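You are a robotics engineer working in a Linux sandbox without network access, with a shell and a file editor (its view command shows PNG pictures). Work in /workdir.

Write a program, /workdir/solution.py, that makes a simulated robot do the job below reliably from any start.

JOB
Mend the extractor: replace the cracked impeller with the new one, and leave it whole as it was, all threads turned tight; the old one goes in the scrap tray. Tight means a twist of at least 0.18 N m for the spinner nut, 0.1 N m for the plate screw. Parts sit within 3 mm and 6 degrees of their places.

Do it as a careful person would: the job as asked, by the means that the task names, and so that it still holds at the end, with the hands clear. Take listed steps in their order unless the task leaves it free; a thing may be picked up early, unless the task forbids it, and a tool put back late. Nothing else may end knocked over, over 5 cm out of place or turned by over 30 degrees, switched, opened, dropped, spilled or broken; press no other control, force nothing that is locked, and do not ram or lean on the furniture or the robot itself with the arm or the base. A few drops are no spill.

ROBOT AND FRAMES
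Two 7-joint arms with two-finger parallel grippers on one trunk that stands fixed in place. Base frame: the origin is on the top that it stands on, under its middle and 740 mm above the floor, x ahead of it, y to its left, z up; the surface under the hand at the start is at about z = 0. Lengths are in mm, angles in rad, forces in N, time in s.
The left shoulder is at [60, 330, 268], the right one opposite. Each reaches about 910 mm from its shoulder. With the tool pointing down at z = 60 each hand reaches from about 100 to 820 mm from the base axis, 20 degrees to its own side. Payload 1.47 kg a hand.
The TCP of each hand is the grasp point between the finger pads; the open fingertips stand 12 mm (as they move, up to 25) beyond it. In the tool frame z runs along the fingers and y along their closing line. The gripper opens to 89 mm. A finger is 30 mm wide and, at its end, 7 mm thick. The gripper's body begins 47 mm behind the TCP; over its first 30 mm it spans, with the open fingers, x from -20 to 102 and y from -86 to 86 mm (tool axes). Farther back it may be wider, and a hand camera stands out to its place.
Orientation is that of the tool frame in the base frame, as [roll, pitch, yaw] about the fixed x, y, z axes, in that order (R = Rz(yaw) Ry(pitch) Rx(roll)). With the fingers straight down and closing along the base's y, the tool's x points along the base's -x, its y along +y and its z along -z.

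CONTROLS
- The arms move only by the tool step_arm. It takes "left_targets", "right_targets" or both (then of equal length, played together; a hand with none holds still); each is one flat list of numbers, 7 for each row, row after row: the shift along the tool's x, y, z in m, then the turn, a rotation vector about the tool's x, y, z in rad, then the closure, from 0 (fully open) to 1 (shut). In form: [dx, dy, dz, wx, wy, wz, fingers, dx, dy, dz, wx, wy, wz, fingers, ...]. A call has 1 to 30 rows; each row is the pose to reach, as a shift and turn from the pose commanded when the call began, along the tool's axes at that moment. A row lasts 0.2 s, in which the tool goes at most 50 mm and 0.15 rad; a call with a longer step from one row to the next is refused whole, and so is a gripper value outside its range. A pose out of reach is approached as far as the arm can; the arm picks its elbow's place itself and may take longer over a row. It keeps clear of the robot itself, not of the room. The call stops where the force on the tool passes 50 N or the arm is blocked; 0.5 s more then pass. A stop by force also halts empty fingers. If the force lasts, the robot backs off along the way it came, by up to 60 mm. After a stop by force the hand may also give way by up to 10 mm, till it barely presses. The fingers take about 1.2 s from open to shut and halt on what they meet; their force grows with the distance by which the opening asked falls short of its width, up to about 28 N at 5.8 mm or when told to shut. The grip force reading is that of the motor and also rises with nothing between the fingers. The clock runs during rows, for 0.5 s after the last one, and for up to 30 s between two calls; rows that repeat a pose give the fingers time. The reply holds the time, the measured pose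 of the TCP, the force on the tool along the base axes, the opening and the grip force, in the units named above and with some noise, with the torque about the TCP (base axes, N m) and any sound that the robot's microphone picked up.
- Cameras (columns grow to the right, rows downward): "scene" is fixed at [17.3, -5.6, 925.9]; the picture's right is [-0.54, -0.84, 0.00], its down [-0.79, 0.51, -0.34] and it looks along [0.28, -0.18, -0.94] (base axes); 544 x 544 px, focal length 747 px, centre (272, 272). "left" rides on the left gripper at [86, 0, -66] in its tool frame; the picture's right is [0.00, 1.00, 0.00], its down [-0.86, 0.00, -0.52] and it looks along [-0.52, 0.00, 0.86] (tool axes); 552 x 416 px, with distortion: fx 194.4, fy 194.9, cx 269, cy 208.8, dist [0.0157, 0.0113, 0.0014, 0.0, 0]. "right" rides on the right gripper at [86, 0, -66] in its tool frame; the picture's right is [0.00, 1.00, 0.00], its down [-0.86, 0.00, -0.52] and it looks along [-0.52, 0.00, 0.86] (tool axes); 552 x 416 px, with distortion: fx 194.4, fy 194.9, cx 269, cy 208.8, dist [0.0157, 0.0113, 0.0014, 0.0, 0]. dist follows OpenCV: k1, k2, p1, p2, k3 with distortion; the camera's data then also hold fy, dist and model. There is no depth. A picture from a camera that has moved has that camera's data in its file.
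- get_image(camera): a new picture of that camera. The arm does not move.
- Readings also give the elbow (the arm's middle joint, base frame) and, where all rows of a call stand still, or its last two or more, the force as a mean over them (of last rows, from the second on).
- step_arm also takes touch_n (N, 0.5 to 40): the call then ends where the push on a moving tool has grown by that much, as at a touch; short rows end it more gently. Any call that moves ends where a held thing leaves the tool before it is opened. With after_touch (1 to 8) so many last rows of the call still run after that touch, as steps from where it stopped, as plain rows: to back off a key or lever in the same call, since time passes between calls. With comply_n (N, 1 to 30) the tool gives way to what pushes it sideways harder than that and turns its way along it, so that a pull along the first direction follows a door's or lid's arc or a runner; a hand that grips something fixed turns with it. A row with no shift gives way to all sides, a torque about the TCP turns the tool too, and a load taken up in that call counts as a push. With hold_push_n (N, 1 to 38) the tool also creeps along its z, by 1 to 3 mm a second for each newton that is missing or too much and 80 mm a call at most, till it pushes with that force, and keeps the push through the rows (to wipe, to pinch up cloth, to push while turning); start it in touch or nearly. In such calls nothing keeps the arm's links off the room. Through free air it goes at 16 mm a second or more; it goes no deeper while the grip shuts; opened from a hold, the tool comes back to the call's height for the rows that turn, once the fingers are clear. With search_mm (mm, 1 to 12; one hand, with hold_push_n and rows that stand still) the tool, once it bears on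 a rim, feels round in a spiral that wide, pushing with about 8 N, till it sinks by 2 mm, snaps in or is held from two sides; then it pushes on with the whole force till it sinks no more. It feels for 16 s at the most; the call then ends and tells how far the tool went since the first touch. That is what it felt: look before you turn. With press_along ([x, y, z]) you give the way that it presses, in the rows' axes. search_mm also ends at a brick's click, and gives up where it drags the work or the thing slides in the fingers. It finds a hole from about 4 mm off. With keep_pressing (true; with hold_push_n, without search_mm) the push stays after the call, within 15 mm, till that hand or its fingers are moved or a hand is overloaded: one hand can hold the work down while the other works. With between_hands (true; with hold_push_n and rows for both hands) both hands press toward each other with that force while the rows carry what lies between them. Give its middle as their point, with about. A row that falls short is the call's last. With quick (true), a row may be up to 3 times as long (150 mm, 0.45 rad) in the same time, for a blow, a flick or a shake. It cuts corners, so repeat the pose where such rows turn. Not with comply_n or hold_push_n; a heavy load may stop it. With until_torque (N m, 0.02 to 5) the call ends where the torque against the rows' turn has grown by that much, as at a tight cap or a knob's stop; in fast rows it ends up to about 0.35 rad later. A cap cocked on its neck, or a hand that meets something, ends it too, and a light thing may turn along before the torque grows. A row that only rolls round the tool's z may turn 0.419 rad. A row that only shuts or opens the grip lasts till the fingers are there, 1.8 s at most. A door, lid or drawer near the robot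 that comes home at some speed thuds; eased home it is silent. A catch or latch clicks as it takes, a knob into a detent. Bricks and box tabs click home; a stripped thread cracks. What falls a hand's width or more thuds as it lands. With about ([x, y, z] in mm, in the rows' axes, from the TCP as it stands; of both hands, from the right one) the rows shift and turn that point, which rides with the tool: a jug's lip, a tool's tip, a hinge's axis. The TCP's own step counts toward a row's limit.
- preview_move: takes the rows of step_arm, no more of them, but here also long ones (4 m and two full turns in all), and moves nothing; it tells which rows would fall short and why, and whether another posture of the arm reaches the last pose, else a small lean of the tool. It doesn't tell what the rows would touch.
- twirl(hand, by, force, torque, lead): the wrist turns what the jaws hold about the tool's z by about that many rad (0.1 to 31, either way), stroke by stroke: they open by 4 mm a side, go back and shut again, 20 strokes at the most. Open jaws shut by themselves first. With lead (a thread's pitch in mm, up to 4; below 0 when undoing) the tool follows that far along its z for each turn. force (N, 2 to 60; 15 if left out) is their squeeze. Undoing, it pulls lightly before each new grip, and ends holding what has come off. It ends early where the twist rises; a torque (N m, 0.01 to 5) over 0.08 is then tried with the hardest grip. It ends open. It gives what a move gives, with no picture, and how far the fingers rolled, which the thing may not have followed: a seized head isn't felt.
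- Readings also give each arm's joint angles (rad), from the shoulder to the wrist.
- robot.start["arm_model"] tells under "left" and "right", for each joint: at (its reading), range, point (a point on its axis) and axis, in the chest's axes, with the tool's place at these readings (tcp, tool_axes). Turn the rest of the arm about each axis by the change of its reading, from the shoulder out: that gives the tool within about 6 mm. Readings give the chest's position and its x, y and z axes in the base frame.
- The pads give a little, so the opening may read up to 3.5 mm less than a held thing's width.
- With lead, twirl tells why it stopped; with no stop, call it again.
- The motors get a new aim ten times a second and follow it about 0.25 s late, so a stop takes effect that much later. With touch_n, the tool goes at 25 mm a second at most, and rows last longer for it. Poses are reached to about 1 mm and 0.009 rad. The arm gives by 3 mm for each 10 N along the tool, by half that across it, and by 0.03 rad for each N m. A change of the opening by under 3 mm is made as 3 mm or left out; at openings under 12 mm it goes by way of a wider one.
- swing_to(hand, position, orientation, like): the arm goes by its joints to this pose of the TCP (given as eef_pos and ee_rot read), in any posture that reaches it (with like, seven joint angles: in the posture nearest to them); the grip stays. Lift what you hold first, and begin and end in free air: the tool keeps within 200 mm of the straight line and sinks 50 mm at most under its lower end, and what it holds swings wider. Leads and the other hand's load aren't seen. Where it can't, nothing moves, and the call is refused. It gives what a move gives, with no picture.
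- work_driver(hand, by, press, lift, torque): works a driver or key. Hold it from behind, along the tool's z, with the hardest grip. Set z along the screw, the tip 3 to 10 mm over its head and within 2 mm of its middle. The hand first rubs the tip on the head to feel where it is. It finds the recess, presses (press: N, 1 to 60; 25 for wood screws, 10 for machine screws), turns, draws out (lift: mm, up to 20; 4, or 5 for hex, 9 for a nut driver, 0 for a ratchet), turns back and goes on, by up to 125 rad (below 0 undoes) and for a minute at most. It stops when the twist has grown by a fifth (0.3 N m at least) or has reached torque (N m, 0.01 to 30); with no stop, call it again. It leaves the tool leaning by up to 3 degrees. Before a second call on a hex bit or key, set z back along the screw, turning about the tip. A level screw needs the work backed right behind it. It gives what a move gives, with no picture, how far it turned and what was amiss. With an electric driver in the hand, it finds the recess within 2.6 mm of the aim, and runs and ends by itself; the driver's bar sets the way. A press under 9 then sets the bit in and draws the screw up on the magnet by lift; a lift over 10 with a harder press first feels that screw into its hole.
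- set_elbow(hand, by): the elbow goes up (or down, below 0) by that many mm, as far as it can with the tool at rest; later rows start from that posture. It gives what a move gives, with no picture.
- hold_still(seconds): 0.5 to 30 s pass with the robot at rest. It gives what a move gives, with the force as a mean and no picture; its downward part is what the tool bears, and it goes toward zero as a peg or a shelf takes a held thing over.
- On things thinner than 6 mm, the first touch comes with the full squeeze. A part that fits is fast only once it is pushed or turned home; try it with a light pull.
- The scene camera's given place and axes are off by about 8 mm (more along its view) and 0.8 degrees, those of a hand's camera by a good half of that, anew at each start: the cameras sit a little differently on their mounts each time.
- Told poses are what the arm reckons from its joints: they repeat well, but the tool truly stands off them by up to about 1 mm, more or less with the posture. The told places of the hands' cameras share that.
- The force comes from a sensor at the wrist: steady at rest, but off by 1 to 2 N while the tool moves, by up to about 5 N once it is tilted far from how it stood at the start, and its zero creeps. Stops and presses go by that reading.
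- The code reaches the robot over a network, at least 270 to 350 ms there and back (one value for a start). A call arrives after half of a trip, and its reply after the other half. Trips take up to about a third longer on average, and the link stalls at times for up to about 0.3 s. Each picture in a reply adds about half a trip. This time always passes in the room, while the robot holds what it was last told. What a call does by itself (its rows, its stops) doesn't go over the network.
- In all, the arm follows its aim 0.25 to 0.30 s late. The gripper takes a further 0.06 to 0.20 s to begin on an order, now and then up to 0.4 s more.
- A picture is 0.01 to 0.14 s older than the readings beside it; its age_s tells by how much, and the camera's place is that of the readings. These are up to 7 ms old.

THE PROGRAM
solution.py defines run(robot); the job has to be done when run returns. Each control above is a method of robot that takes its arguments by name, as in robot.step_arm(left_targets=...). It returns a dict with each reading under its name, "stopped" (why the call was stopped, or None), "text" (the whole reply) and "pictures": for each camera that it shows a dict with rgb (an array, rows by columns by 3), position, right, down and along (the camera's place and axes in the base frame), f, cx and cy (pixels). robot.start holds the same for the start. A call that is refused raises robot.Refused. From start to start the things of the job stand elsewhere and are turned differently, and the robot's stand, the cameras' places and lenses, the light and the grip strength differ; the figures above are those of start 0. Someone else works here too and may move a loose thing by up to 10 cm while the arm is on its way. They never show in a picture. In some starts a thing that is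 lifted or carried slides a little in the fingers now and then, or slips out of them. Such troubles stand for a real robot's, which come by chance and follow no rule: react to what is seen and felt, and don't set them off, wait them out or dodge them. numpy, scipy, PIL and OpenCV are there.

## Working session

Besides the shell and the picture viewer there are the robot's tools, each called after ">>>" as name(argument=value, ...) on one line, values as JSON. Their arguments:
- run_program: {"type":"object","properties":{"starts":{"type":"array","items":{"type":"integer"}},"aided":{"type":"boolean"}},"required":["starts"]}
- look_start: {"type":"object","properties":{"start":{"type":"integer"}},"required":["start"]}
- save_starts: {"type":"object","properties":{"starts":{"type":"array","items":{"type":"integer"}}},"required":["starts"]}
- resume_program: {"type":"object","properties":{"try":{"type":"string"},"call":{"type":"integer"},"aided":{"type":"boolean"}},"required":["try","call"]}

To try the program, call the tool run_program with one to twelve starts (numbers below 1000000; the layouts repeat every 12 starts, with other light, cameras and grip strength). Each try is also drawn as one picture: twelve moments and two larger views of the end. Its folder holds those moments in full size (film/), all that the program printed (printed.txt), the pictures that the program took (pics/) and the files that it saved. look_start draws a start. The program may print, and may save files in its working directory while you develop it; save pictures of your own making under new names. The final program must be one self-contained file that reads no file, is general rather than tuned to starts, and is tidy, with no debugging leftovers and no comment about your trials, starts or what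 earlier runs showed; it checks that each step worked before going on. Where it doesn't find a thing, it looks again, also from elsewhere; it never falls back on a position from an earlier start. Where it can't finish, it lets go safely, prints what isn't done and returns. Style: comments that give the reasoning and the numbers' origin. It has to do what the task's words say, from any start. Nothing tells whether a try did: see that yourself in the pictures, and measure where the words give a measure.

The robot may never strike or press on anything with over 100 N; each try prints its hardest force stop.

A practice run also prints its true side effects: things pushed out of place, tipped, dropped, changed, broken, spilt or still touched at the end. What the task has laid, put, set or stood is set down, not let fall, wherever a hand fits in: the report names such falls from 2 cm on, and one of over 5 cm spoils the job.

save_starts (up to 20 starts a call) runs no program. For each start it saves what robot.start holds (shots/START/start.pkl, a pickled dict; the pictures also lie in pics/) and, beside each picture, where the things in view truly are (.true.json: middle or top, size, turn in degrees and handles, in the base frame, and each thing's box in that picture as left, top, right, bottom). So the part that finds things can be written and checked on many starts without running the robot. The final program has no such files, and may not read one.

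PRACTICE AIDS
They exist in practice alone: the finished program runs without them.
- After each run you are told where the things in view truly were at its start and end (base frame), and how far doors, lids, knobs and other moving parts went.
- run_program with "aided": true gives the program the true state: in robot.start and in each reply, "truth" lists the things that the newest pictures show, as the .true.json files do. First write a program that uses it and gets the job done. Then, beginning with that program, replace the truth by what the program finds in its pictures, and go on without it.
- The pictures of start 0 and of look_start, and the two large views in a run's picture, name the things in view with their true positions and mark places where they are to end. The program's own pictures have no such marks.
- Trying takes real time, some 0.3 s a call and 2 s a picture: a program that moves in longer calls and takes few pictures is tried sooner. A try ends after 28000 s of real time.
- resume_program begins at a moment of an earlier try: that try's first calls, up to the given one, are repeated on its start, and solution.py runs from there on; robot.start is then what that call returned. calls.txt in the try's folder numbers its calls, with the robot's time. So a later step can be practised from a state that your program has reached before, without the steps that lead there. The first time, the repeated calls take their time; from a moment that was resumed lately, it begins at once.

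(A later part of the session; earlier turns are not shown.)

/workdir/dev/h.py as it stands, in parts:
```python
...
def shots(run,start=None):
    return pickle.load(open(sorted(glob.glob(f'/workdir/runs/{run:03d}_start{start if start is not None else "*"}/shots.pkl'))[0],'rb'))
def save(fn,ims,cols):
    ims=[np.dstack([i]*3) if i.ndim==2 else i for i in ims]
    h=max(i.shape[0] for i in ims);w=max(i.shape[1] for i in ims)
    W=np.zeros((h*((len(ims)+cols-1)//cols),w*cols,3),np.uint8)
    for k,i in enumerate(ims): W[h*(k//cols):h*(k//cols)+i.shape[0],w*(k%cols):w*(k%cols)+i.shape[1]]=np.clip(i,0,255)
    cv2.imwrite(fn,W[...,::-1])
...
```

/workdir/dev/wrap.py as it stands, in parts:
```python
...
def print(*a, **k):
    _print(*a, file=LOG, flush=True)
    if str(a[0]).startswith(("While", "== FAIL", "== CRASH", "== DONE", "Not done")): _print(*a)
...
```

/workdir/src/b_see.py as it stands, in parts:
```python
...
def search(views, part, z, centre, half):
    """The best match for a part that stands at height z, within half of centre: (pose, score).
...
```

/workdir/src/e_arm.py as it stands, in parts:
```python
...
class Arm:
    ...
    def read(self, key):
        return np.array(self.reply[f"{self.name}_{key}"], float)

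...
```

```bash
cd /workdir; cat > dev/e80.py <<'E'
import re,sys
for s in range(132,144):
    L=open(f'/workdir/runs/046_start{s}/log.txt').read().split('\n')
    print('---',s); n=0; cur=None; out=[]
    for l in L:
        if l.startswith('X trial') or l.startswith('== STEP 8'): print(l[:12]); n=0
        m=re.match(r'\s+#(\d+) t\d+ \w (\w+) n(\d+) \S* ?\(([-\d. ]+) y([-\d.]+) l.*?F\[(.*?)\]',l)
        if m:
            p=list(map(float,m[4].split())); F=list(map(float,m[6].split()))
            if m[2]=='align': cur=dict(p=p,y=float(m[5]),sp=0,zs=[],call=m[1])
            elif m[2]=='dip_plate' and cur:
                cur['sp']+=int(m[3])>10; cur['e']=p; cur['ye']=float(m[5]); cur['F']=F; cur['zs'].append(round(F[2]))
        if l.startswith('X   stray') and cur and 'e' in cur:
            n+=1
            if n<=3 and not re.search(r', [3-7]\d\)',l): print('  #%s moved %.1f %.1f dy %.1f spirals %d F %s'%(cur['call'],cur['e'][0]-cur['p'][0],cur['e'][1]-cur['p'][1],cur['ye']-cur['y'],cur['sp'],''.join(str(max(min(z,9),0)) for z in cur['zs'])), l[4:])
            cur=None
E
python3 dev/e80.py | cut -c1-140
```

```text
--- 132
X trial 0
  #248 moved -0.1 0.3 dy 0.0 spirals 0 F 000000 stray 2.4 z 59.1 [(59, 0), (58, 0)] [(60.0, 0)]
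  #258 moved 0.3 -0.2 dy 0.1 spirals 0 F 00000 stray 4.7 z 59.0 [(57, 0), (61, 3)] [(60.0, 3)]
  #267 moved 0.3 0.0 dy 0.0 spirals 0 F 00000 stray 1.9 z 58.7 [(60, 2), (57, 0)] [(60.0, 2)]
X trial 1
X trial 2
== STEP 8 pu
--- 133
X trial 0
  #284 moved 0.7 0.2 dy 0.0 spirals 0 F 000000 stray 5.2 z 58.5 [(60, 18), (57, 0)] [(59.0, 1)]
  #295 moved -0.1 -0.1 dy 0.0 spirals 0 F 00000 stray 1.7 z 58.7 [(59, 1), (57, 0)] [(59.0, 1)]
X trial 1
  #336 moved 0.0 -0.1 dy 0.1 spirals 0 F 000020 stray 2.0 z 58.5 [(60, 2), (57, 0)] [(59.0, 2)]
X trial 2
== STEP 8 pu
--- 134
X trial 0
  #281 moved 0.1 -0.2 dy 0.0 spirals 0 F 000000 stray 1.4 z 59.0 [(58, 0), (58, 0)] [(60.0, 0)]
X trial 1
  #325 moved -0.2 -0.5 dy 0.0 spirals 0 F 0000000 stray 2.3 z 58.7 [(59, 1), (57, 0)] [(59.0, 1)]
  #336 moved -0.1 -0.4 dy -0.1 spirals 0 F 000000 stray 1.3 z 59.4 [(59, 0), (58, 0)] [(60.0, 0)]
X trial 2
  #380 moved 0.4 -0.4 dy -0.2 spirals 1 F 000030 stray 3.7 z 59.3 [(61, 3), (57, 0)] [(60.0, 3)]
  #390 moved -0.2 -0.2 dy 0.0 spirals 0 F 00000 stray 1.4 z 59.1 [(59, 0), (58, 0)] [(60.0, 0)]
== STEP 8 pu
  #624 moved 0.3 -0.2 dy 0.0 spirals 0 F 0000010 stray inf z 58.1 [(57, 0), (60, 21)] [(59.0, 1)]
  #635 moved 0.0 0.2 dy -0.1 spirals 0 F 00000 stray 5.7 z 59.5 [(57, 0), (62, 3)] [(60.0, 3)]
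  #644 moved -0.3 -0.4 dy 0.0 spirals 0 F 00000 stray 1.8 z 59.1 [(58, 0), (59, 0)] [(60.0, 0)]
--- 135
X trial 0
  #292 moved -1.1 -0.2 dy 0.1 spirals 0 F 00000 stray 3.3 z 59.3 [(59, 0), (59, 0)] [(60.0, 0)]
  #303 moved 0.5 0.8 dy 0.2 spirals 0 F 000000 stray 1.0 z 58.6 [(58, 0), (59, 0)] [(60.0, 0)]
X trial 1
  #347 moved -0.1 0.2 dy 0.0 spirals 0 F 000000 stray 7.8 z 58.2 [(60, 21), (59, 0)] [(60.0, 0)]
  #357 moved -0.2 0.6 dy 0.0 spirals 0 F 00000 stray 3.0 z 59.2 [(59, 0), (59, 0)] [(60.0, 0)]
  #366 moved 0.2 0.0 dy 0.0 spirals 0 F 00000 stray 0.9 z 59.5 [(59, 0), (60, 0)] [(61.0, 0)]
X trial 2
  #410 moved 0.0 0.2 dy 0.0 spirals 0 F 000000 stray 1.7 z 58.9 [(57, 0), (60, 1)] [(60.0, 1)]
== STEP 8 pu
--- 136
X trial 0
  #269 moved -0.4 0.1 dy 0.1 spirals 0 F 000000 stray 4.8 z 59.4 [(57, 0), (59, 2)] [(58.0, 2)]
  #279 moved 0.1 -0.4 dy -0.1 spirals 2 F 00120231 stray inf z 58.2 [(57, 0), (61, 5)] [(58.0, 3)]
  #291 moved 0.1 0.7 dy 0.0 spirals 0 F 000000 stray 2.7 z 59.3 [(58, 1), (61, 0)] [(60.0, 1)]
X trial 1
X trial 2
== STEP 8 pu
--- 137
X trial 0
  #249 moved -0.2 0.0 dy 0.1 spirals 0 F 000000 stray 1.2 z 58.7 [(58, 0), (58, 0)] [(59.0, 0)]
X trial 1
  #293 moved 0.1 -0.1 dy 0.0 spirals 0 F 000000 stray 1.3 z 58.1 [(57, 0), (59, 1)] [(59.0, 1)]
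X trial 2
  #337 moved 0.2 -0.3 dy 0.0 spirals 0 F 00000 stray 7.0 z 58.5 [(60, 21), (59, 0)] [(60.0, 0)]
  #346 moved 0.2 0.1 dy 0.0 spirals 0 F 000000 stray 0.7 z 59.2 [(59, 0), (59, 0)] [(60.0, 0)]
== STEP 8 pu
--- 138
X trial 0
  #246 moved -0.2 -0.7 dy 0.0 spirals 0 F 00000 stray 2.4 z 59.3 [(60, 2), (57, 0)] [(60.0, 2)]
  #255 moved -0.2 -0.4 dy 0.1 spirals 0 F 00000 stray 2.7 z 58.1 [(57, 0), (58, 1)] [(59.0, 1)]
  #265 moved 0.9 -0.4 dy 0.1 spirals 1 F 000020 stray 1.5 z 59.4 [(58, 1), (60, 1)] [(61.0, 1)]
X trial 1
  #309 moved 0.1 -0.2 dy 0.0 spirals 0 F 00000 stray 3.1 z 58.9 [(59, 0), (59, 0)] [(60.0, 0)]
  #320 moved 0.1 -0.3 dy 0.1 spirals 0 F 00000 stray 0.3 z 59.2 [(58, 0), (58, 0)] [(60.0, 0)]
  #331 moved -0.1 -0.5 dy 0.0 spirals 0 F 00000 stray 1.4 z 58.6 [(58, 0), (58, 0)] [(60.0, 0)]
X trial 2
  #372 moved 0.0 -0.2 dy 0.0 spirals 0 F 00000 stray 2.7 z 58.4 [(57, 0), (59, 1)] [(59.0, 1)]
  #381 moved 0.3 -0.4 dy 0.1 spirals 1 F 000120 stray 1.8 z 59.3 [(58, 1), (59, 1)] [(60.0, 1)]
== STEP 8 pu
  #626 moved 0.3 -0.1 dy 0.0 spirals 0 F 00000 stray 2.7 z 58.8 [(58, 0), (58, 0)] [(59.0, 0)]
  #635 moved 0.0 0.0 dy 0.0 spirals 0 F 000000 stray 1.7 z 58.1 [(59, 1), (57, 0)] [(59.0, 1)]
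--- 139
X trial 0
  #254 moved -0.9 -0.4 dy 0.0 spirals 0 F 0000020 stray 8.0 z 58.1 [(57, 0), (60, 16)] [(59.0, 2)]
  #265 moved -0.1 0.2 dy 0.0 spirals 0 F 000001 stray 7.7 z 59.4 [(58, 16), (61, 1)] [(60.0, 2)]
  #275 moved 0.5 -0.3 dy -0.1 spirals 0 F 0000012 stray 3.3 z 59.4 [(61, 0), (61, 1)] [(60.0, 1)]
X trial 1
  #461 moved -0.1 -0.2 dy 0.0 spirals 0 F 00000 stray 3.9 z 59.1 [(60, 3), (57, 0)] [(60.0, 3)]
  #472 moved -0.2 0.5 dy -0.1 spirals 0 F 000000 stray 7.3 z 58.4 [(61, 15), (57, 0)] [(59.0, 1)]
  #484 moved -0.3 0.0 dy 0.4 spirals 1 F 0000220 stray 5.0 z 58.5 [(62, 2), (57, 0)] [(58.0, 3)]
X trial 2
  #551 moved -0.1 0.1 dy 0.0 spirals 0 F 00000 stray 3.1 z 58.4 [(57, 0), (59, 1)] [(59.0, 1)]
  #560 moved -0.4 0.0 dy 0.1 spirals 0 F 00000 stray 1.5 z 58.8 [(59, 0), (59, 0)] [(60.0, 0)]
== STEP 8 pu
  #803 moved 0.1 -0.3 dy 0.0 spirals 0 F 000000 stray 2.0 z 59.1 [(57, 0), (58, 1)] [(59.0, 1)]
  #816 moved -0.2 0.1 dy 0.1 spirals 1 F 000160 stray 3.0 z 59.1 [(59, 1), (57, 0)] [(59.0, 1)]
  #826 moved -0.5 -0.5 dy 0.0 spirals 0 F 000000 stray 3.0 z 59.2 [(59, 1), (57, 0)] [(59.0, 1)]
--- 140
X trial 0
  #245 moved 0.0 -0.9 dy 0.0 spirals 0 F 000000 stray 1.7 z 58.2 [(57, 0), (57, 0)] [(58.0, 0)]
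X trial 1
  #289 moved 0.4 0.4 dy 0.2 spirals 1 F 00060000 stray 2.3 z 58.9 [(59, 2), (57, 0)] [(59.0, 2)]
  #301 moved -0.1 -0.5 dy 0.0 spirals 0 F 00000 stray 3.1 z 59.3 [(61, 2), (57, 0)] [(60.0, 2)]
  #310 moved 0.0 -0.2 dy 0.2 spirals 0 F 000000 stray 1.2 z 58.3 [(57, 0), (60, 18)] [(59.0, 1)]
X trial 2
  #380 moved -0.3 -0.5 dy 0.0 spirals 0 F 000000 stray 2.4 z 58.5 [(57, 0), (60, 3)] [(59.0, 3)]
  #391 moved 0.2 -0.5 dy 0.1 spirals 0 F 00010 stray 0.5 z 59.3 [(59, 1), (57, 0)] [(59.0, 1)]
== STEP 8 pu
  #640 moved -0.1 -0.5 dy 0.1 spirals 0 F 0020 stray 3.6 z 58.8 [(60, 2), (57, 0)] [(60.0, 2)]
  #648 moved -0.1 -0.3 dy 0.0 spirals 0 F 000000 stray 2.5 z 59.0 [(60, 2), (57, 0)] [(59.0, 2)]
  #658 moved 0.1 -0.2 dy 0.1 spirals 0 F 00000 stray 4.0 z 59.4 [(60, 14), (59, 0)] [(60.0, 0)]
--- 141
X trial 0
  #248 moved -0.2 0.3 dy 0.0 spirals 0 F 000000 stray 1.7 z 59.2 [(59, 0), (59, 0)] [(60.0, 0)]
X trial 1
X trial 2
== STEP 8 pu
--- 142
X trial 0
X trial 1
X trial 2
== STEP 8 pu
--- 143
X trial 0
  #370 moved -0.1 0.1 dy 0.0 spirals 0 F 00000 stray inf z 59.4 [(60, 16), (59, 0)] [(60.0, 0)]
  #381 moved -0.3 0.1 dy 0.3 spirals 1 F 000080 stray 8.4 z 59.1 [(62, 3), (57, 0)] [(61.0, 3)]
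X trial 1
X trial 2
```

```bash
cd /workdir; grep -n "^X trial 0" -B22 runs/046_start142/log.txt | cut -c1-190 | grep -vE "fit\[|search"; grep -n "^X trial 0" -A60 runs/046_start142/log.txt | cut -c1-190 | grep -vE "fit\[|search" | head -34
cat > dev/e81.py <<'E'
exec(open('/workdir/dev/h.py').read())
S=shots(46,137)
I=[k for k,P in enumerate(S) if P['load']=='plate']
print([(k,S[k]['call'],S[k]['who'][-2:],round(S[k]['pose'][2])) for k in I])
ims=[cv2.resize(S[k]['rgb'],None,fx=1.6,fy=1.6,interpolation=cv2.INTER_CUBIC) for k in I if 330<S[k]['call']<356]
save('dev/a.png',ims[:4],2)
E
python3 dev/e81.py
```

```text
493-      screws [([148.0, -91.0, 57.0], [48.0, 66.0], 0), ([154.0, -213.0, 57.0], [48.0, 66.0], 0)]
497-  #331 t823 l align n3  (151.2 -152.7 138.9 y47.8 l0.1,0.1) F[-0.9  0.1  0. ] Mz-0.01 w88.8 J12/37/119  
498-  #332 t827 l fetch n14 t5 (151.6 -152.7 73.2 y47.8 l0.1,0.1) F[-0.3  0.3  0.2] Mz-0.01 w88.8 J20/33/122  
499-  #333 t829 l grip n1  (151.6 -152.6 73.2 y47.8 l0.1,0.1) F[-0.7  0.1  0. ] Mz0.00 w81.9 J20/33/122  
500-  #334 t832 l lift n10 t7 (150.9 -152.3 96.9 y47.8 l0.1,0.1) F[-0.1  0.1 -1.6] Mz-0.01 w81.9 J17/34/121  
501-  #335 t832 l lift n1  (151.0 -152.0 106.0 y47.8 l-0.0,0.0) F[-0.7 -0.1 -0.9] Mz-0.01 w81.9 J16/35/121  
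502-  #337 t838 l travel n22  (299.3 299.7 99.0 y-35.7 l-0.0,-0.4) F[-0.7 -0.2 -0.8] Mz-0.02 w81.9 J-36/-14/171  
503-      screws [([359.0, 310.0, 78.0], [69.0, 87.0], 0), ([239.0, 289.0, 77.0], [68.0, 86.0], 0)]
510-  #339 t840 l park n2  (300.2 299.4 71.6 y-35.4 l0.1,0.0) F[-0.5  0.  -1.5] Mz-0.01 w81.9 J-30/-16/172  
511-  #340 t844 l lower n14 t3 (300.0 299.3 20.8 y-35.4 l0.1,-0.0) F[-0.9 -0.1  0.1] Mz0.02 w81.9 J-14/-17/174 row 14 (left hand): the force on the tool changed by as much as  
512-  #341 t845 l grip n1  (300.0 299.3 20.9 y-35.4 l0.1,-0.0) F[-0.7  0.1  0.1] Mz0.00 w88.8 J-14/-17/174  
513-  #342 t847 l release n5  (299.4 299.6 86.9 y-35.4 l0.1,-0.0) F[-0.6  0.  -0.2] Mz-0.01 w88.8 J-34/-15/172  
514-== STEP 4 taking off the spinner nut at call 342 cpu 30
515:X trial 0
515:X trial 0
516-  #344 t851 l travel n14  (151.4 -152.4 140.1 y47.5 l-0.1,-0.1) F[0.  0.  0.1] Mz0.00 w88.8 J13/41/119  
520-  #347 t856 l travel n14  (300.3 300.2 86.9 y-35.8 l0.2,0.1) F[-0.1  0.3 -0.1] Mz0.00 w88.8 J-33/-13/172  
521-      screws [([360.0, 310.0, 9.0], [0.0, 18.0], 0), ([239.0, 288.0, 9.0], [0.0, 18.0], 0)]
525-  #349 t858 l align n3  (300.7 299.3 87.1 y-35.8 l0.2,0.1) F[-0.3  0.3 -0.1] Mz0.00 w88.8 J-33/-13/171  
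526-  #350 t860 l align n3  (300.1 300.0 86.0 y-35.3 l0.2,0.1) F[-0.2  0.3 -0.2] Mz-0.01 w88.8 J-33/-13/172  
527-  #351 t863 l fetch n14 t5 (299.8 299.4 19.8 y-35.3 l0.2,0.1) F[-0.5  0.1  0.2] Mz-0.01 w88.8 J-13/-15/174  
528-  #352 t865 l grip n1  (299.8 299.4 20.1 y-35.3 l0.1,0.0) F[-0.6  0.4  0.4] Mz0.00 w81.9 J-14/-15/174  
529-  #353 t868 l lift n10 t7 (299.3 299.6 43.7 y-35.3 l0.2,0.1) F[-1.1  0.3 -1.8] Mz-0.02 w81.9 J-22/-14/174  
530-  #354 t870 l lift n5  (299.5 299.6 99.9 y-35.3 l0.1,0.1) F[ 0.1  0.3 -1.3] Mz-0.02 w81.9 J-36/-12/171  
531-  #356 t876 l travel n22  (151.6 -153.1 97.3 y47.8 l-0.1,-0.2) F[ 0.5 -0.2 -0.6] Mz-0.01 w81.9 J18/37/121  
532-      screws [([149.0, -92.0, 77.0], [68.0, 86.0], 0), ([153.0, -213.0, 77.0], [68.0, 86.0], 0)]
539-  #358 t878 l align n3  (150.8 -152.7 84.5 y48.1 l-0.3,0.0) F[-0.2  0.4 -0.8] Mz-0.01 w81.9 J19/36/122  
540-  #359 t879 l align n3  (151.7 -153.8 83.9 y48.1 l-0.3,0.0) F[-0.3  0.1 -1.1] Mz0.00 w81.9 J19/36/121  
541-  #360 t881 l align n3  (150.8 -152.5 84.2 y48.1 l-0.3,0.0) F[-0.5  0.3 -1.1] Mz-0.01 w81.9 J19/36/122  
542-  #361 t882 l dip_plate n1  (150.9 -152.5 84.0 y48.1 l-0.3,0.0) F[-0.6  0.4 -1. ] Mz-0.01 w81.9 J19/36/122  
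543-  #362 t883 l dip_plate n1  (151.2 -152.5 81.9 y48.1 l-0.3,0.0) F[-0.4 -0.1 -1.2] Mz0.00 w81.9 J19/36/122  
544-  #363 t884 l dip_plate n1  (151.2 -152.6 81.9 y48.1 l-0.3,0.0) F[-0.3 -0.1 -1.1] Mz0.00 w81.9 J19/36/122  
545-  #364 t885 l dip_plate n1  (151.2 -152.7 80.0 y48.1 l-0.3,0.0) F[-0.4  0.8 -1.2] Mz0.00 w81.9 J19/36/122  
546-  #365 t886 l dip_plate n1  (151.4 -152.6 79.9 y48.1 l-0.3,0.0) F[-0.2  0.5 -1.2] Mz-0.01 w81.9 J19/36/122  
547-  #366 t887 l dip_plate n1  (151.5 -152.3 79.2 y48.1 l-0.3,0.0) F[-0.1  0.4 -0.8] Mz0.00 w81.9 J20/36/122  
548-      screws [([148.0, -92.0, 57.0], [48.0, 66.0], 0), ([89.0, -188.0, 69.0], [60.0, 79.0], 76)]
549-X   stray inf z 59.2 [(57, 0), (69, 76)] [(59.0, 2)]
550-  #368 t890 l put_on_plate n9 t20 (151.4 -152.6 87.6 y48.1 l-0.3,0.0) F[-0.4  0.1 -1. ] Mz-0.01 w81.9 J19/36/122  
551-      screws [([148.0, -92.0, 64.0], [55.0, 73.0], 3), ([90.0, -188.0, 79.0], [69.0, 89.0], 75)]
558-  #370 t892 l align n3  (151.6 -152.0 84.9 y48.1 l-1.8,-2.4) F[-0.5  0.2 -1.4] Mz-0.01 w81.9 J20/35/120  
559-  #371 t893 l dip_plate n1  (151.6 -152.0 84.7 y48.1 l-1.8,-2.3) F[-0.8  0.3 -1.3] Mz-0.01 w81.9 J20/35/120  
560-  #372 t894 l dip_plate n1  (151.7 -152.0 82.7 y48.1 l-1.8,-2.4) F[-0.5  0.  -1.5] Mz-0.01 w81.9 J20/35/120  
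561-  #373 t895 l dip_plate n1  (151.6 -152.1 82.5 y48.1 l-1.8,-2.3) F[-0.4  0.2 -1.3] Mz-0.01 w81.9 J20/35/120  
562-  #374 t896 l dip_plate n1  (151.3 -152.0 81.2 y48.1 l-1.8,-2.3) F[-0.8 -0.3 -1.3] Mz0.00 w81.9 J20/35/120  
563-  #375 t898 l dip_plate n1  (151.4 -152.3 79.6 y48.1 l-1.8,-2.3) F[-0.2 -1.1 -1.5] Mz0.00 w81.9 J21/35/120  
564-      screws [([149.0, -91.0, 58.0], [49.0, 67.0], 1), ([90.0, -188.0, 68.0], [59.0, 78.0], 77)]
565-X   stray 2.1 z 59.1 [(58, 1), (68, 77)] [(60.0, 1)]
566-  #377 t902 l wiggle n18 h3 (151.3 -152.9 72.6 y48.1 l-2.0,-2.1) F[-0.7 -0.1  1.6] Mz0.00 w81.9 J21/34/120  
[(28, 229, ['park', 'check_load'], 98), (31, 247, ['put_on_plate', 'check_load'], 99), (32, 256, ['stray', 'screws_stray'], 79), (33, 258, ['stray', 'screws_stray'], 72), (35, 272, ['park', 'check_load'], 99), (38, 290, ['put_on_plate', 'check_load'], 98), (39, 300, ['stray', 'screws_stray'], 79), (40, 302, ['stray', 'screws_stray'], 73), (42, 316, ['park', 'check_load'], 99), (45, 336, ['put_on_plate', 'check_load'], 97), (46, 343, ['stray', 'screws_stray'], 80), (47, 345, ['put_on_plate', 'check_load'], 89), (48, 353, ['stray', 'screws_stray'], 80), (49, 355, ['stray', 'screws_stray'], 72), (51, 369, ['park', 'check_load'], 100), (65, 588, ['put_on_plate', 'check_load'], 99), (66, 596, ['stray', 'screws_stray'], 80), (67, 598, ['put_on_plate', 'check_load'], 89), (68, 605, ['stray', 'screws_stray'], 80), (69, 607, ['stray', 'screws_stray'], 72), (70, 609, ['put_on_plate', 'check_load'], 88), (71, 618, ['stray', 'screws_stray'], 80), (72, 620, ['stray', 'screws_stray'], 72), (73, 622, ['put_on_plate', 'check_load'], 88), (74, 629, ['stray', 'screws_stray'], 80), (75, 631, ['stray', 'screws_stray'], 73), (76, 633, ['put_on_plate', 'check_load'], 89), (77, 640, ['stray', 'screws_stray'],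 80), (78, 642, ['put_on_plate', 'check_load'], 89), (79, 650, ['stray', 'screws_stray'], 80), (80, 652, ['stray', 'screws_stray'], 72), (81, 654, ['put_on_plate', 'check_load'], 88), (82, 661, ['stray', 'screws_stray'], 81), (83, 663, ['stray', 'screws_stray'], 73), (84, 665, ['put_on_plate', 'check_load'], 89), (85, 674, ['stray', 'screws_stray'], 80), (86, 676, ['stray', 'screws_stray'], 73), (87, 678, ['put_on_plate', 'check_load'], 88), (88, 686, ['stray', 'screws_stray'], 80), (89, 688, ['stray', 'screws_stray'], 73), (90, 690, ['put_on_plate', 'check_load'], 89), (91, 698, ['stray', 'screws_stray'], 81), (92, 700, ['stray', 'screws_stray'], 73), (93, 702, ['put_on_plate', 'check_load'], 89), (94, 709, ['stray', 'screws_stray'], 80), (95, 711, ['put_on_plate', 'check_load'], 90), (96, 718, ['stray', 'screws_stray'], 80), (97, 720, ['stray', 'screws_stray'], 73), (98, 728, ['park', 'check_load'], 96), (101, 751, ['put_on_plate', 'check_load'], 98), (102, 757, ['stray', 'screws_stray'], 80), (103, 759, ['stray', 'screws_stray'], 72), (104, 761, ['put_on_plate', 'check_load'], 88), (105, 770, ['stray', 'screws_stray'], 80), (106, 772, ['stray', 'screws_stray'], 73), (107, 774, ['put_on_plate', 'check_load'], 88), (108, 782, ['stray', 'screws_stray'], 81), (109, 784, ['stray', 'screws_stray'], 72), (110, 786, ['put_on_plate', 'check_load'], 89), (111, 794, ['stray', 'screws_stray'], 79), (112, 796, ['stray', 'screws_stray'], 73), (113, 798, ['put_on_plate', 'check_load'], 88), (114, 805, ['stray', 'screws_stray'], 80), (115, 807, ['stray', 'screws_stray'], 72), (116, 809, ['put_on_plate', 'check_load'], 89), (117, 819, ['stray', 'screws_stray'], 81), (118, 821, ['put_on_plate', 'check_load'], 89), (119, 828, ['stray', 'screws_stray'], 79), (120, 830, ['put_on_plate', 'check_load'],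 88), (121, 837, ['stray', 'screws_stray'], 80), (122, 839, ['put_on_plate', 'check_load'], 89), (123, 847, ['stray', 'screws_stray'], 81), (124, 849, ['put_on_plate', 'check_load'], 89), (125, 857, ['stray', 'screws_stray'], 80), (126, 859, ['stray', 'screws_stray'], 73), (127, 861, ['put_on_plate', 'check_load'], 90), (128, 868, ['stray', 'screws_stray'], 81), (129, 870, ['stray', 'screws_stray'], 73), (130, 872, ['put_on_plate', 'check_load'], 89), (131, 881, ['stray', 'screws_stray'], 81), (132, 883, ['stray', 'screws_stray'], 73), (133, 891, ['park', 'check_load'], 100), (136, 913, ['put_on_plate', 'check_load'], 98), (137, 923, ['stray', 'screws_stray'], 81), (138, 925, ['stray', 'screws_stray'], 73), (139, 927, ['put_on_plate', 'check_load'], 88), (140, 935, ['stray', 'screws_stray'], 80), (141, 937, ['stray', 'screws_stray'], 73), (142, 939, ['put_on_plate', 'check_load'], 88), (143, 946, ['stray', 'screws_stray'], 80), (144, 948, ['stray', 'screws_stray'], 72), (145, 950, ['put_on_plate', 'check_load'], 88), (146, 960, ['stray', 'screws_stray'], 80), (147, 962, ['stray', 'screws_stray'], 72), (148, 964, ['put_on_plate', 'check_load'], 89), (149, 971, ['stray', 'screws_stray'], 80), (150, 973, ['stray', 'screws_stray'], 72), (151, 975, ['put_on_plate', 'check_load'], 88), (152, 983, ['stray', 'screws_stray'], 81), (153, 985, ['stray', 'screws_stray'], 73), (154, 987, ['put_on_plate', 'check_load'], 89), (155, 995, ['stray', 'screws_stray'], 80), (156, 997, ['stray', 'screws_stray'], 73), (157, 999, ['put_on_plate', 'check_load'], 88), (158, 1006, ['stray', 'screws_stray'], 80), (159, 1008, ['stray', 'screws_stray'], 73), (160, 1010, ['put_on_plate', 'check_load'], 88), (161, 1018, ['stray', 'screws_stray'], 80), (162, 1020, ['stray', 'screws_stray'], 73), (163, 1022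, ['put_on_plate', 'check_load'], 88), (164, 1033, ['stray', 'screws_stray'], 80), (165, 1035, ['stray', 'screws_stray'], 73), (166, 1037, ['put_on_plate', 'check_load'], 89), (167, 1044, ['stray', 'screws_stray'], 81), (168, 1046, ['stray', 'screws_stray'], 73), (169, 1048, ['put_on_plate', 'check_load'], 89), (170, 1056, ['stray', 'screws_stray'], 81), (171, 1058, ['stray', 'screws_stray'], 73), (172, 1066, ['park', 'check_load'], 100), (175, 1086, ['put_on_plate', 'check_load'], 98), (176, 1092, ['stray', 'screws_stray'], 85), (177, 1094, ['stray', 'screws_stray'], 77), (178, 1096, ['put_on_plate', 'check_load'], 92), (179, 1104, ['stray', 'screws_stray'], 84), (180, 1106, ['put_on_plate', 'check_load'], 94), (181, 1113, ['stray', 'screws_stray'], 84), (182, 1115, ['stray', 'screws_stray'], 77), (183, 1117, ['put_on_plate', 'check_load'], 92), (184, 1125, ['stray', 'screws_stray'], 84), (185, 1127, ['put_on_plate', 'check_load'], 94), (186, 1135, ['stray', 'screws_stray'], 84), (187, 1137, ['stray', 'screws_stray'], 77), (188, 1139, ['put_on_plate', 'check_load'], 93), (189, 1146, ['stray', 'screws_stray'], 84), (190, 1148, ['put_on_plate', 'check_load'], 93), (191, 1157, ['stray', 'screws_stray'], 84), (192, 1159, ['put_on_plate', 'check_load'], 92), (193, 1168, ['stray', 'screws_stray'], 83), (194, 1170, ['stray', 'screws_stray'], 77), (195, 1172, ['put_on_plate', 'check_load'], 92), (196, 1181, ['stray', 'screws_stray'], 84), (197, 1183, ['put_on_plate', 'check_load'], 92), (198, 1192, ['stray', 'screws_stray'], 83), (199, 1194, ['put_on_plate', 'check_load'], 93), (200, 1203, ['stray', 'screws_stray'], 83), (201, 1205, ['put_on_plate', 'check_load'], 92), (202, 1213, ['stray', 'screws_stray'], 82), (203, 1221, ['park', 'check_load'], 101), (206, 1242, ['put_on_plate',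 'check_load'], 99), (207, 1252, ['stray', 'screws_stray'], 80), (208, 1254, ['put_on_plate', 'check_load'], 88), (209, 1261, ['stray', 'screws_stray'], 81), (210, 1263, ['stray', 'screws_stray'], 73), (211, 1265, ['put_on_plate', 'check_load'], 88), (212, 1273, ['stray', 'screws_stray'], 80), (213, 1275, ['put_on_plate', 'check_load'], 89), (214, 1282, ['stray', 'screws_stray'], 80), (215, 1284, ['stray', 'screws_stray'], 72), (216, 1286, ['put_on_plate', 'check_load'], 88), (217, 1296, ['stray', 'screws_stray'], 80), (218, 1298, ['stray', 'screws_stray'], 73), (219, 1300, ['put_on_plate', 'check_load'], 88), (220, 1309, ['stray', 'screws_stray'], 81), (221, 1311, ['stray', 'screws_stray'], 73), (222, 1313, ['put_on_plate', 'check_load'], 88), (223, 1321, ['stray', 'screws_stray'], 80), (224, 1323, ['stray', 'screws_stray'], 73), (225, 1325, ['put_on_plate', 'check_load'], 88), (226, 1332, ['stray', 'screws_stray'], 80), (227, 1334, ['stray', 'screws_stray'], 73), (228, 1336, ['put_on_plate', 'check_load'], 89), (229, 1344, ['stray', 'screws_stray'], 80), (230, 1346, ['stray', 'screws_stray'], 73), (231, 1348, ['put_on_plate', 'check_load'], 89), (232, 1356, ['stray', 'screws_stray'], 80), (233, 1358, ['stray', 'screws_stray'], 73), (234, 1360, ['put_on_plate', 'check_load'], 89), (235, 1369, ['stray', 'screws_stray'], 80), (236, 1371, ['stray', 'screws_stray'], 73), (237, 1373, ['put_on_plate', 'check_load'], 88), (238, 1380, ['stray', 'screws_stray'], 80), (239, 1382, ['stray', 'screws_stray'], 73), (240, 1390, ['park', 'check_load'], 100), (243, 1410, ['put_on_plate', 'check_load'], 100), (244, 1420, ['stray', 'screws_stray'], 81), (245, 1422, ['stray', 'screws_stray'], 73), (246, 1424, ['put_on_plate', 'check_load'], 89), (247, 1433, ['stray', 'screws_stray'], 81),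 (248, 1435, ['stray', 'screws_stray'], 73), (249, 1437, ['put_on_plate', 'check_load'], 88), (250, 1444, ['stray', 'screws_stray'], 80), (251, 1446, ['stray', 'screws_stray'], 73), (252, 1448, ['put_on_plate', 'check_load'], 89), (253, 1456, ['stray', 'screws_stray'], 80), (254, 1458, ['stray', 'screws_stray'], 73), (255, 1460, ['put_on_plate', 'check_load'], 89), (256, 1470, ['stray', 'screws_stray'], 81), (257, 1472, ['stray', 'screws_stray'], 73), (258, 1474, ['put_on_plate', 'check_load'], 89), (259, 1481, ['stray', 'screws_stray'], 81), (260, 1483, ['stray', 'screws_stray'], 73), (261, 1485, ['put_on_plate', 'check_load'], 89), (262, 1495, ['stray', 'screws_stray'], 80), (263, 1497, ['stray', 'screws_stray'], 73), (264, 1499, ['put_on_plate', 'check_load'], 89), (265, 1506, ['stray', 'screws_stray'], 81), (266, 1508, ['stray', 'screws_stray'], 73), (267, 1510, ['put_on_plate', 'check_load'], 88), (268, 1518, ['stray', 'screws_stray'], 80), (269, 1520, ['stray', 'screws_stray'], 73), (270, 1522, ['put_on_plate', 'check_load'], 89), (271, 1529, ['stray', 'screws_stray'], 81), (272, 1531, ['stray', 'screws_stray'], 73), (273, 1533, ['put_on_plate', 'check_load'], 88), (274, 1540, ['stray', 'screws_stray'], 81), (275, 1542, ['stray', 'screws_stray'], 73), (276, 1544, ['put_on_plate', 'check_load'], 88), (277, 1551, ['stray', 'screws_stray'], 81), (278, 1553, ['stray', 'screws_stray'], 73), (279, 1561, ['park', 'check_load'], 101)]
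```

View /workdir/dev/a.png

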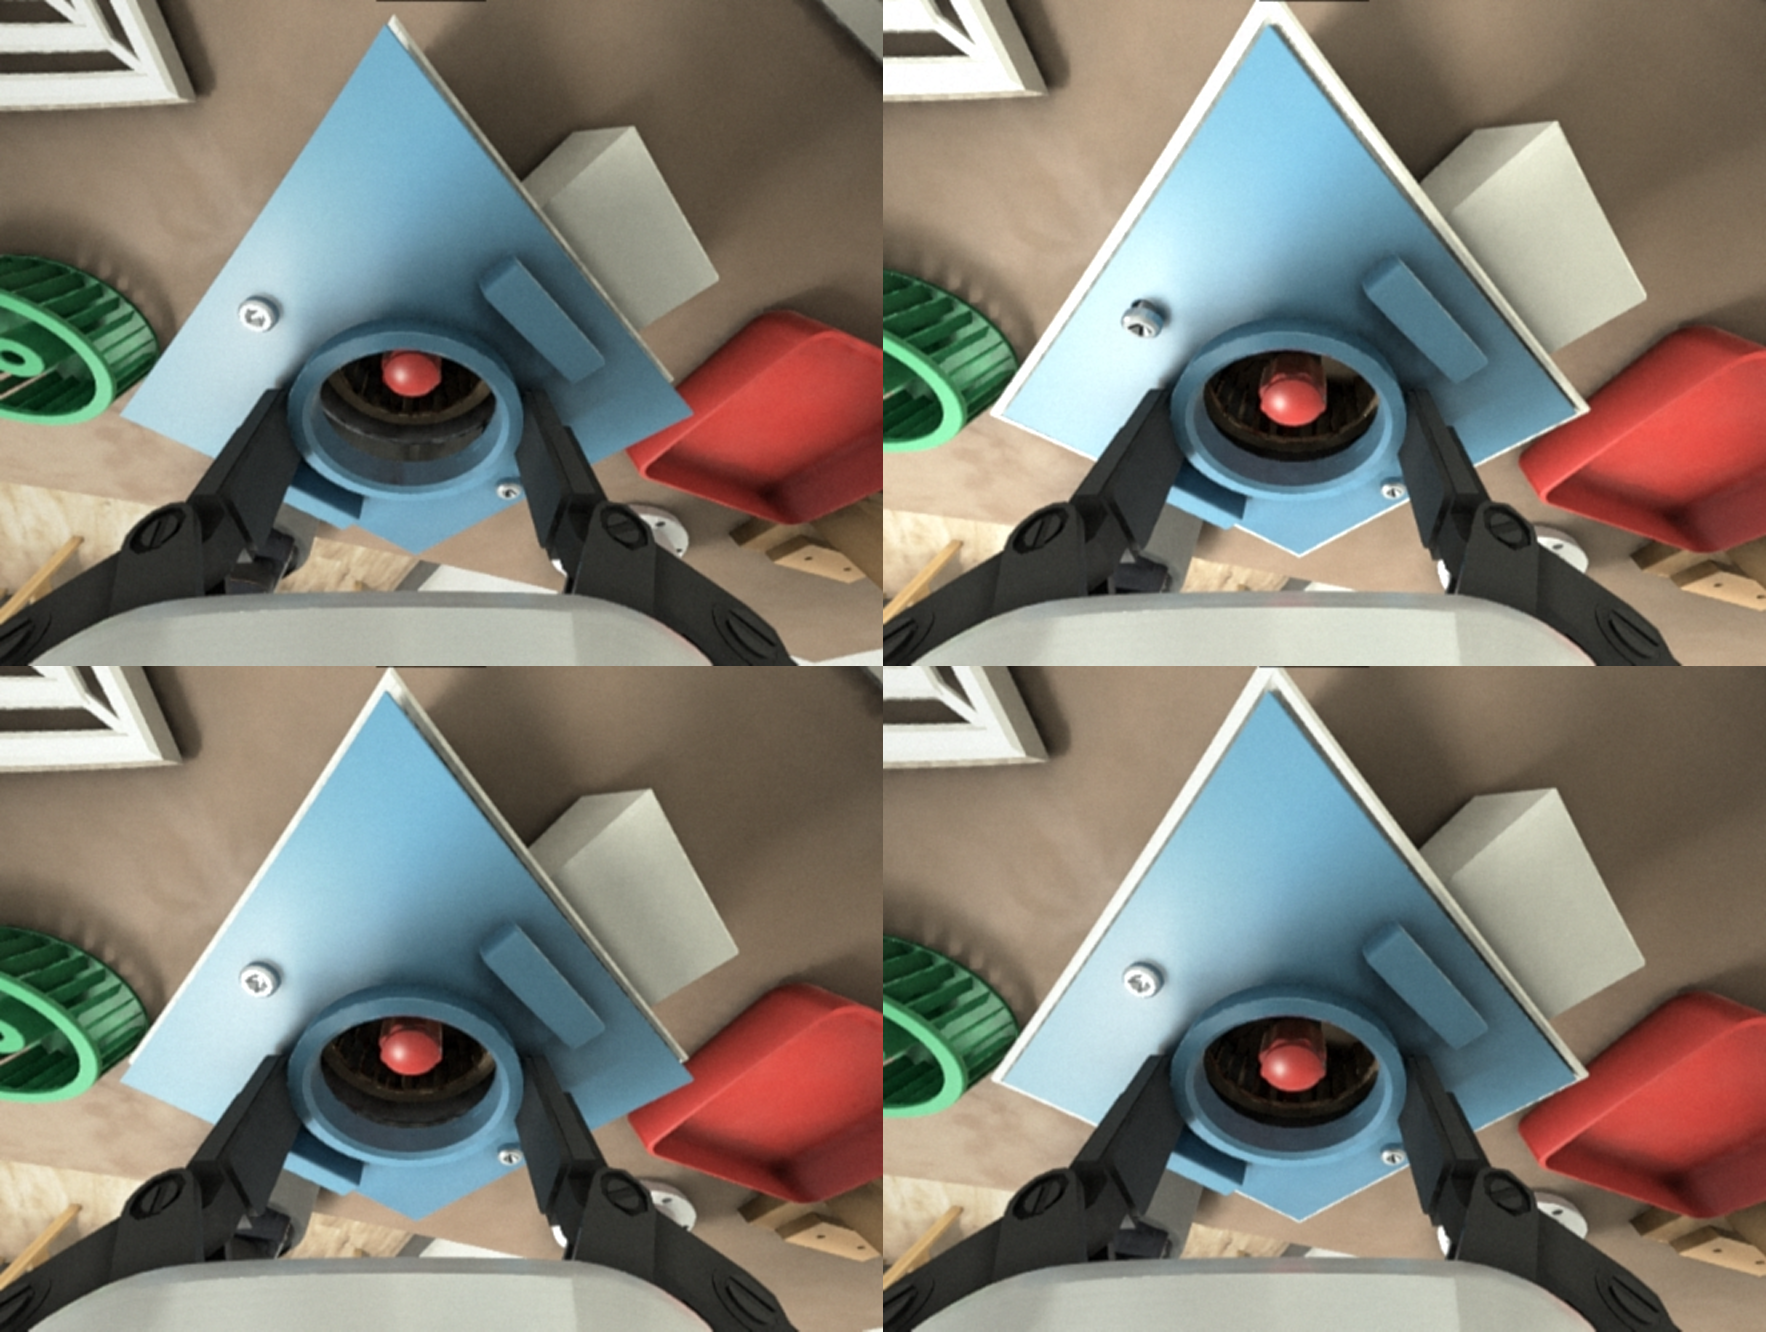

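```bash
cd /workdir; grep -E "^== STEP" runs/046_start136/log.txt | head -6; awk '/^== STEP 2/,/^X trial 0/' runs/046_start136/log.txt | grep -E "screws|While|roll|lift|STEP|heard" | sed 's/ J-\?[0-9]*\/-\?[0-9]*\/-\?[0-9]*//; s/^ *//' | cut -c1-150 | tail -42; awk '/^X trial 0/,/^While/' runs/046_start136/log.txt | grep -E "screws" | head -24 | cut -c1-150
```

```text
== STEP 0 finding the things at call 0 cpu 0
== STEP 1 taking off the grille at call 48 cpu 15
== STEP 2 undoing the plate screws at call 75 cpu 19
== STEP 3 taking off the plate at call 234 cpu 22
== STEP 4 taking off the spinner nut at call 252 cpu 24
== STEP 5 putting the cracked impeller in the tray at call 2473 cpu 215
== STEP 2 undoing the plate screws at call 75 cpu 19
screws [([217.0, -109.0, 51.0], [42.0, 60.0], 0), ([293.0, -14.0, 51.0], [42.0, 60.0], 0)]
#84 t167 l lift n10 t7 (291.9 345.8 207.8 y32.7 l-0.0,0.1) F[ 0.3  0.3 -1.3] Mz0.01 w29.4  
#85 t169 l lift n6  (291.8 345.5 272.3 y32.7 l-0.0,0.1) F[ 0.3  0.  -1.2] Mz0.00 w30.1  
screws [([217.0, -109.0, 51.0], [42.0, 60.0], 0), ([293.0, -14.0, 51.0], [42.0, 60.0], 0)]
While undoing the plate screws: the driver slid in the fingers.
screws [([217.0, -109.0, 51.0], [42.0, 60.0], 0), ([293.0, -14.0, 51.0], [42.0, 60.0], 0)]
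#102 t201 l lift n10 t7 (293.2 346.4 207.9 y31.6 l0.0,0.1) F[ 0.6  0.1 -0.9] Mz0.00 w29.4  
#103 t203 l lift n6  (292.9 346.3 272.5 y31.5 l0.0,0.1) F[ 0.4  0.1 -1.2] Mz0.00 w29.4  
screws [([217.0, -109.0, 51.0], [42.0, 60.0], 0), ([293.0, -14.0, 51.0], [42.0, 60.0], 0)]
screws [([217.0, -109.0, 51.0], [42.0, 60.0], 0), ([293.0, -14.0, 51.0], [42.0, 60.0], 0)]
screws [([217.0, -109.0, 51.0], [42.0, 60.0], 0), ([293.0, -14.0, 51.0], [42.0, 60.0], 0)]
screws [([217.0, -109.0, 51.0], [42.0, 60.0], 0), ([293.0, -14.0, 51.0], [42.0, 60.0], 0)]
screws [([217.0, -110.0, 51.0], [42.0, 60.0], 0), ([293.0, -14.0, 57.0], [48.0, 66.0], 0)]
screws [([217.0, -110.0, 51.0], [42.0, 60.0], 0), ([293.0, -14.0, 57.0], [48.0, 66.0], 0)]
screws [([217.0, -110.0, 51.0], [42.0, 60.0], 0), ([293.0, -14.0, 57.0], [48.0, 66.0], 0)]
screws [([217.0, -109.0, 57.0], [48.0, 66.0], 0), ([293.0, -14.0, 57.0], [48.0, 66.0], 0)]
screws [([217.0, -109.0, 57.0], [48.0, 66.0], 0), ([293.0, -14.0, 57.0], [48.0, 66.0], 0)]
screws [([217.0, -109.0, 57.0], [48.0, 66.0], 0), ([293.0, -14.0, 57.0], [48.0, 66.0], 0)]
== STEP 3 taking off the plate at call 234 cpu 22
screws [([217.0, -109.0, 57.0], [48.0, 66.0], 0), ([293.0, -14.0, 57.0], [48.0, 66.0], 0)]
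#243 t513 l lift n10 t7 (254.4 -61.2 96.9 y-83.7 l0.0,0.0) F[ 0.7  0.  -1.3] Mz0.00 w81.9  
#244 t514 l lift n1  (254.1 -61.7 105.8 y-83.7 l0.0,-0.1) F[ 0.3 -0.1 -1.5] Mz-0.01 w81.9  
screws [([245.0, 579.0, 76.0], [67.0, 85.0], 0), ([151.0, 500.0, 76.0], [67.0, 85.0], 0)]
== STEP 4 taking off the spinner nut at call 252 cpu 24
      screws [([153.0, 501.0, 9.0], [0.0, 18.0], 0)]
      screws [([246.0, 579.0, 9.0], [0.0, 18.0], 0), ([153.0, 501.0, 9.0], [0.0, 18.0], 0)]
      screws [([216.0, -110.0, 76.0], [67.0, 85.0], 0), ([292.0, -15.0, 76.0], [67.0, 85.0], 0)]
      screws [([216.0, -110.0, 57.0], [48.0, 66.0], 0), ([292.0, -14.0, 59.0], [50.0, 68.0], 2)]
      screws [([216.0, -108.0, 63.0], [54.0, 73.0], 3), ([293.0, -13.0, 68.0], [59.0, 78.0], 3)]
      screws [([216.0, -110.0, 57.0], [48.0, 66.0], 0), ([290.0, -9.0, 61.0], [52.0, 71.0], 5)]
      screws [([216.0, -110.0, 64.0], [55.0, 74.0], 3), ([290.0, -9.0, 71.0], [61.0, 80.0], 4)]
      screws [([216.0, -110.0, 58.0], [49.0, 67.0], 1), ([289.0, -8.0, 61.0], [52.0, 70.0], 0)]
      screws [([215.0, -109.0, 65.0], [56.0, 74.0], 2), ([289.0, -8.0, 71.0], [61.0, 80.0], 3)]
      screws [([216.0, -110.0, 57.0], [48.0, 66.0], 0), ([290.0, -9.0, 61.0], [52.0, 71.0], 4)]
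      screws [([215.0, -109.0, 62.0], [52.0, 71.0], 2), ([289.0, -9.0, 67.0], [58.0, 77.0], 2)]
      screws [([216.0, -111.0, 57.0], [48.0, 66.0], 0), ([289.0, -10.0, 61.0], [52.0, 70.0], 2)]
      screws [([216.0, -111.0, 63.0], [53.0, 72.0], 2), ([289.0, -10.0, 68.0], [59.0, 77.0], 3)]
      screws [([216.0, -112.0, 57.0], [48.0, 66.0], 0), ([290.0, -11.0, 61.0], [52.0, 70.0], 1)]
      screws [([215.0, -110.0, 62.0], [53.0, 71.0], 2), ([290.0, -10.0, 68.0], [59.0, 78.0], 2)]
      screws [([216.0, -111.0, 57.0], [48.0, 66.0], 0), ([289.0, -9.0, 60.0], [50.0, 69.0], 5)]
      screws [([216.0, -111.0, 64.0], [55.0, 73.0], 2), ([289.0, -10.0, 68.0], [59.0, 77.0], 3)]
      screws [([215.0, -111.0, 57.0], [48.0, 66.0], 0), ([288.0, -7.0, 60.0], [50.0, 69.0], 1)]
      screws [([215.0, -110.0, 66.0], [57.0, 75.0], 1), ([288.0, -7.0, 69.0], [59.0, 78.0], 3)]
      screws [([215.0, -110.0, 59.0], [50.0, 68.0], 0), ([287.0, -6.0, 61.0], [52.0, 70.0], 0)]
      screws [([215.0, -110.0, 68.0], [59.0, 78.0], 0), ([288.0, -7.0, 70.0], [61.0, 79.0], 1)]
      screws [([216.0, -111.0, 58.0], [49.0, 67.0], 1), ([288.0, -7.0, 60.0], [50.0, 69.0], 2)]
      screws [([215.0, -111.0, 57.0], [48.0, 66.0], 0), ([288.0, -8.0, 53.0], [44.0, 62.0], 1)]
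      screws [([216.0, -111.0, 67.0], [58.0, 76.0], 0), ([288.0, -8.0, 70.0], [60.0, 79.0], 0)]
```

```bash
cd /workdir; for d in runs/045_start*; do echo -n "$(basename $d | cut -c10-): "; grep -E "^X   yank" $d/log.txt | head -9 | sed -E 's/.*z ([0-9.]+) F \[ *[-0-9.]+ +[-0-9.]+ +([-0-9.]+) *\].*/\1:\2/' | tr '\n' ' '; echo; done; python3 - <<'E'
import re
for s in (132,134,138):
    t=open(f'/workdir/runs/046_start{s}/log.txt').read()
    print(s, re.findall(r'put_on_plate n\d+ t20 .*?(F\[.*?\])',t)[:6])
E
ls runs/045_start120 runs/046_start132; head -c 1500 runs/046_start132/calls.txt
```

```text
120: 
121: 55.8:-1.1 56.5:-2.6 56.5:-5.9 58.9:-3.4 61.2:-1.1 61.1:-1. 61.9:-1.1 62.9:-0.9 63.6:-1. 
122: 54.8:-1.5 55.2:-3.2 55.2:-6.3 57.6:-2.1 59.1:-1.3 59.9:-1. 60.7:-0.8 61.9:-0.8 62.7:-1.2 
123: 56.1:-0.8 56.9:-2. 57.6:-3.4 58.2:-3.4 60.8:-0.9 61.2:-1. 62.0:-0.9 63.0:-1. 64.3:-1.1 
124: 56.4:-1.3 56.7:-1.6 56.7:-5.2 58.6:-2.2 58.9:-1.9 59.9:-2.9 62.6:-1.1 63.1:-1. 63.9:-1. 
125: 57.8:-1.9 57.8:-2.4 57.8:-6.4 60.1:-3.3 61.4:-3.1 62.8:-0.4 63.6:-0.9 64.6:-0.9 65.8:-1. 
126: 56.9:-1.3 57.4:-2. 57.4:-6.1 59.4:-4.6 59.6:-5.3 62.4:-1. 62.9:-1.5 63.5:-1.5 65.5:-1.3 
127: 56.4:-4.4 56.4:-3.3 56.4:-5.6 58.5:-1.9 59.9:-0.9 61.2:-1.3 62.3:-0.7 63.1:-1. 63.5:-1. 
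128: 55.0:-0.9 55.5:-1.6 55.6:-3.6 55.6:-6.6 57.8:-4.6 59.6:-1.3 60.8:-1.2 61.7:-1.3 62.9:-1.3 
129: 56.1:-1.1 56.6:-2.6 56.9:-6.5 59.3:-1.2 60.8:-0.8 61.3:-0.9 62.6:-0.4 63.2:-1.2 64.7:-0.8 
130: 54.8:-0.8 55.2:-1.8 55.2:-5.4 55.9:-3.2 58.4:-3.5 60.3:-1. 61.1:-1. 62.1:-1. 63.1:-1. 
131: 57.6:-0.6 58.5:-1.6 58.5:-4.9 58.6:-8.2 62.1:-1.1 62.7:-0.9 63.5:-1. 64.8:-0.6 66.1:-0.6 
132 ['F[ 0.4 -0.2 -1.2]', 'F[ 0.4  0.  -1.2]', 'F[ 0.2  0.7 -1.3]', 'F[ 0.5  0.2 -1.3]', 'F[ 0.3  0.1 -1.4]', 'F[ 0.4  0.  -1.4]']
134 ['F[-0.1 -0.7 -1.3]', 'F[-0.2 -0.8 -1. ]', 'F[ 0.4 -1.1 -1.3]', 'F[ 0.3 -0.7 -1. ]']
138 ['F[ 0.2 -0.3 -0.9]', 'F[ 0.1 -0.2 -0.9]', 'F[ 0.1 -0.5 -0.9]', 'F[-0.1 -0.6 -1.1]', 'F[-0.1 -0.6 -1.1]', 'F[-0.3 -0.7 -1.3]']
runs/045_start120:
calls.txt
film
film.png
log.txt
pics
printed.txt
shots.pkl
snaps.pkl
solution.py

runs/046_start132:
calls.txt
film
film.png
log.txt
pics
printed.txt
shots.pkl
snaps.pkl
solution.py
1 1.2 s step_arm
2 2.2 s step_arm
3 2.6 s preview_move
4 8.7 s step_arm
5 9.0 s get_image
6 9.5 s preview_move
7 12.0 s step_arm
8 12.4 s get_image
9 12.9 s preview_move
10 18.6 s step_arm
11 18.9 s get_image
12 19.4 s preview_move
13 21.9 s step_arm
14 22.3 s get_image
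15 27.1 s preview_move
16 29.0 s step_arm
17 29.3 s preview_move
18 31.6 s step_arm
19 31.9 s get_image
20 33.4 s preview_move
21 37.3 s step_arm
22 37.6 s get_image
23 39.0 s preview_move
24 41.9 s step_arm
25 42.2 s get_image
26 42.9 s preview_move
27 45.9 s step_arm
28 46.3 s get_image
29 46.8 s preview_move
30 49.7 s step_arm
31 50.1 s get_image
32 52.7 s preview_move
33 56.0 s step_arm
34 56.5 s preview_move
35 62.1 s step_arm
36 62.5 s get_image
37 64.4 s preview_move
38 68.3 s step_arm
39 68.6 s get_image
40 70.4 s preview_move
41 73.3 s step_arm
42 73.6 s get_image
43 74.1 s preview_move
44 77.2 s step_arm
45 77.6 s get_image
46 78.1 s preview_move
47 81.8 s step_arm
48 82.2 s get_image
49 90.1 s preview_move
50 93.8 s step_arm
51 94.2 s get_image
52 96.2 s step_arm
53 99.9 s step_arm
54 102.2 s step_arm
55 102.6 s preview_move
56 105.8 s step_arm
57 109.8 s step_arm
58 111.5 s step_arm
59 112.8 s step_arm
60 114.1 s step_arm
61 115.3 s step_arm
62 118.0 s step_arm
63 118.4 s preview_move
64 121.5 s step_arm
65 124.4 s step_arm
66 125.5 s step_arm
67 126.0 s preview_move
68 130.1 s step_arm
69 130.5 s get_image
70 132.3 s step_arm
71 136.0 s step_arm
72 137.6 s step_arm
73 139.4 s step_arm
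74 139.9 s p
```

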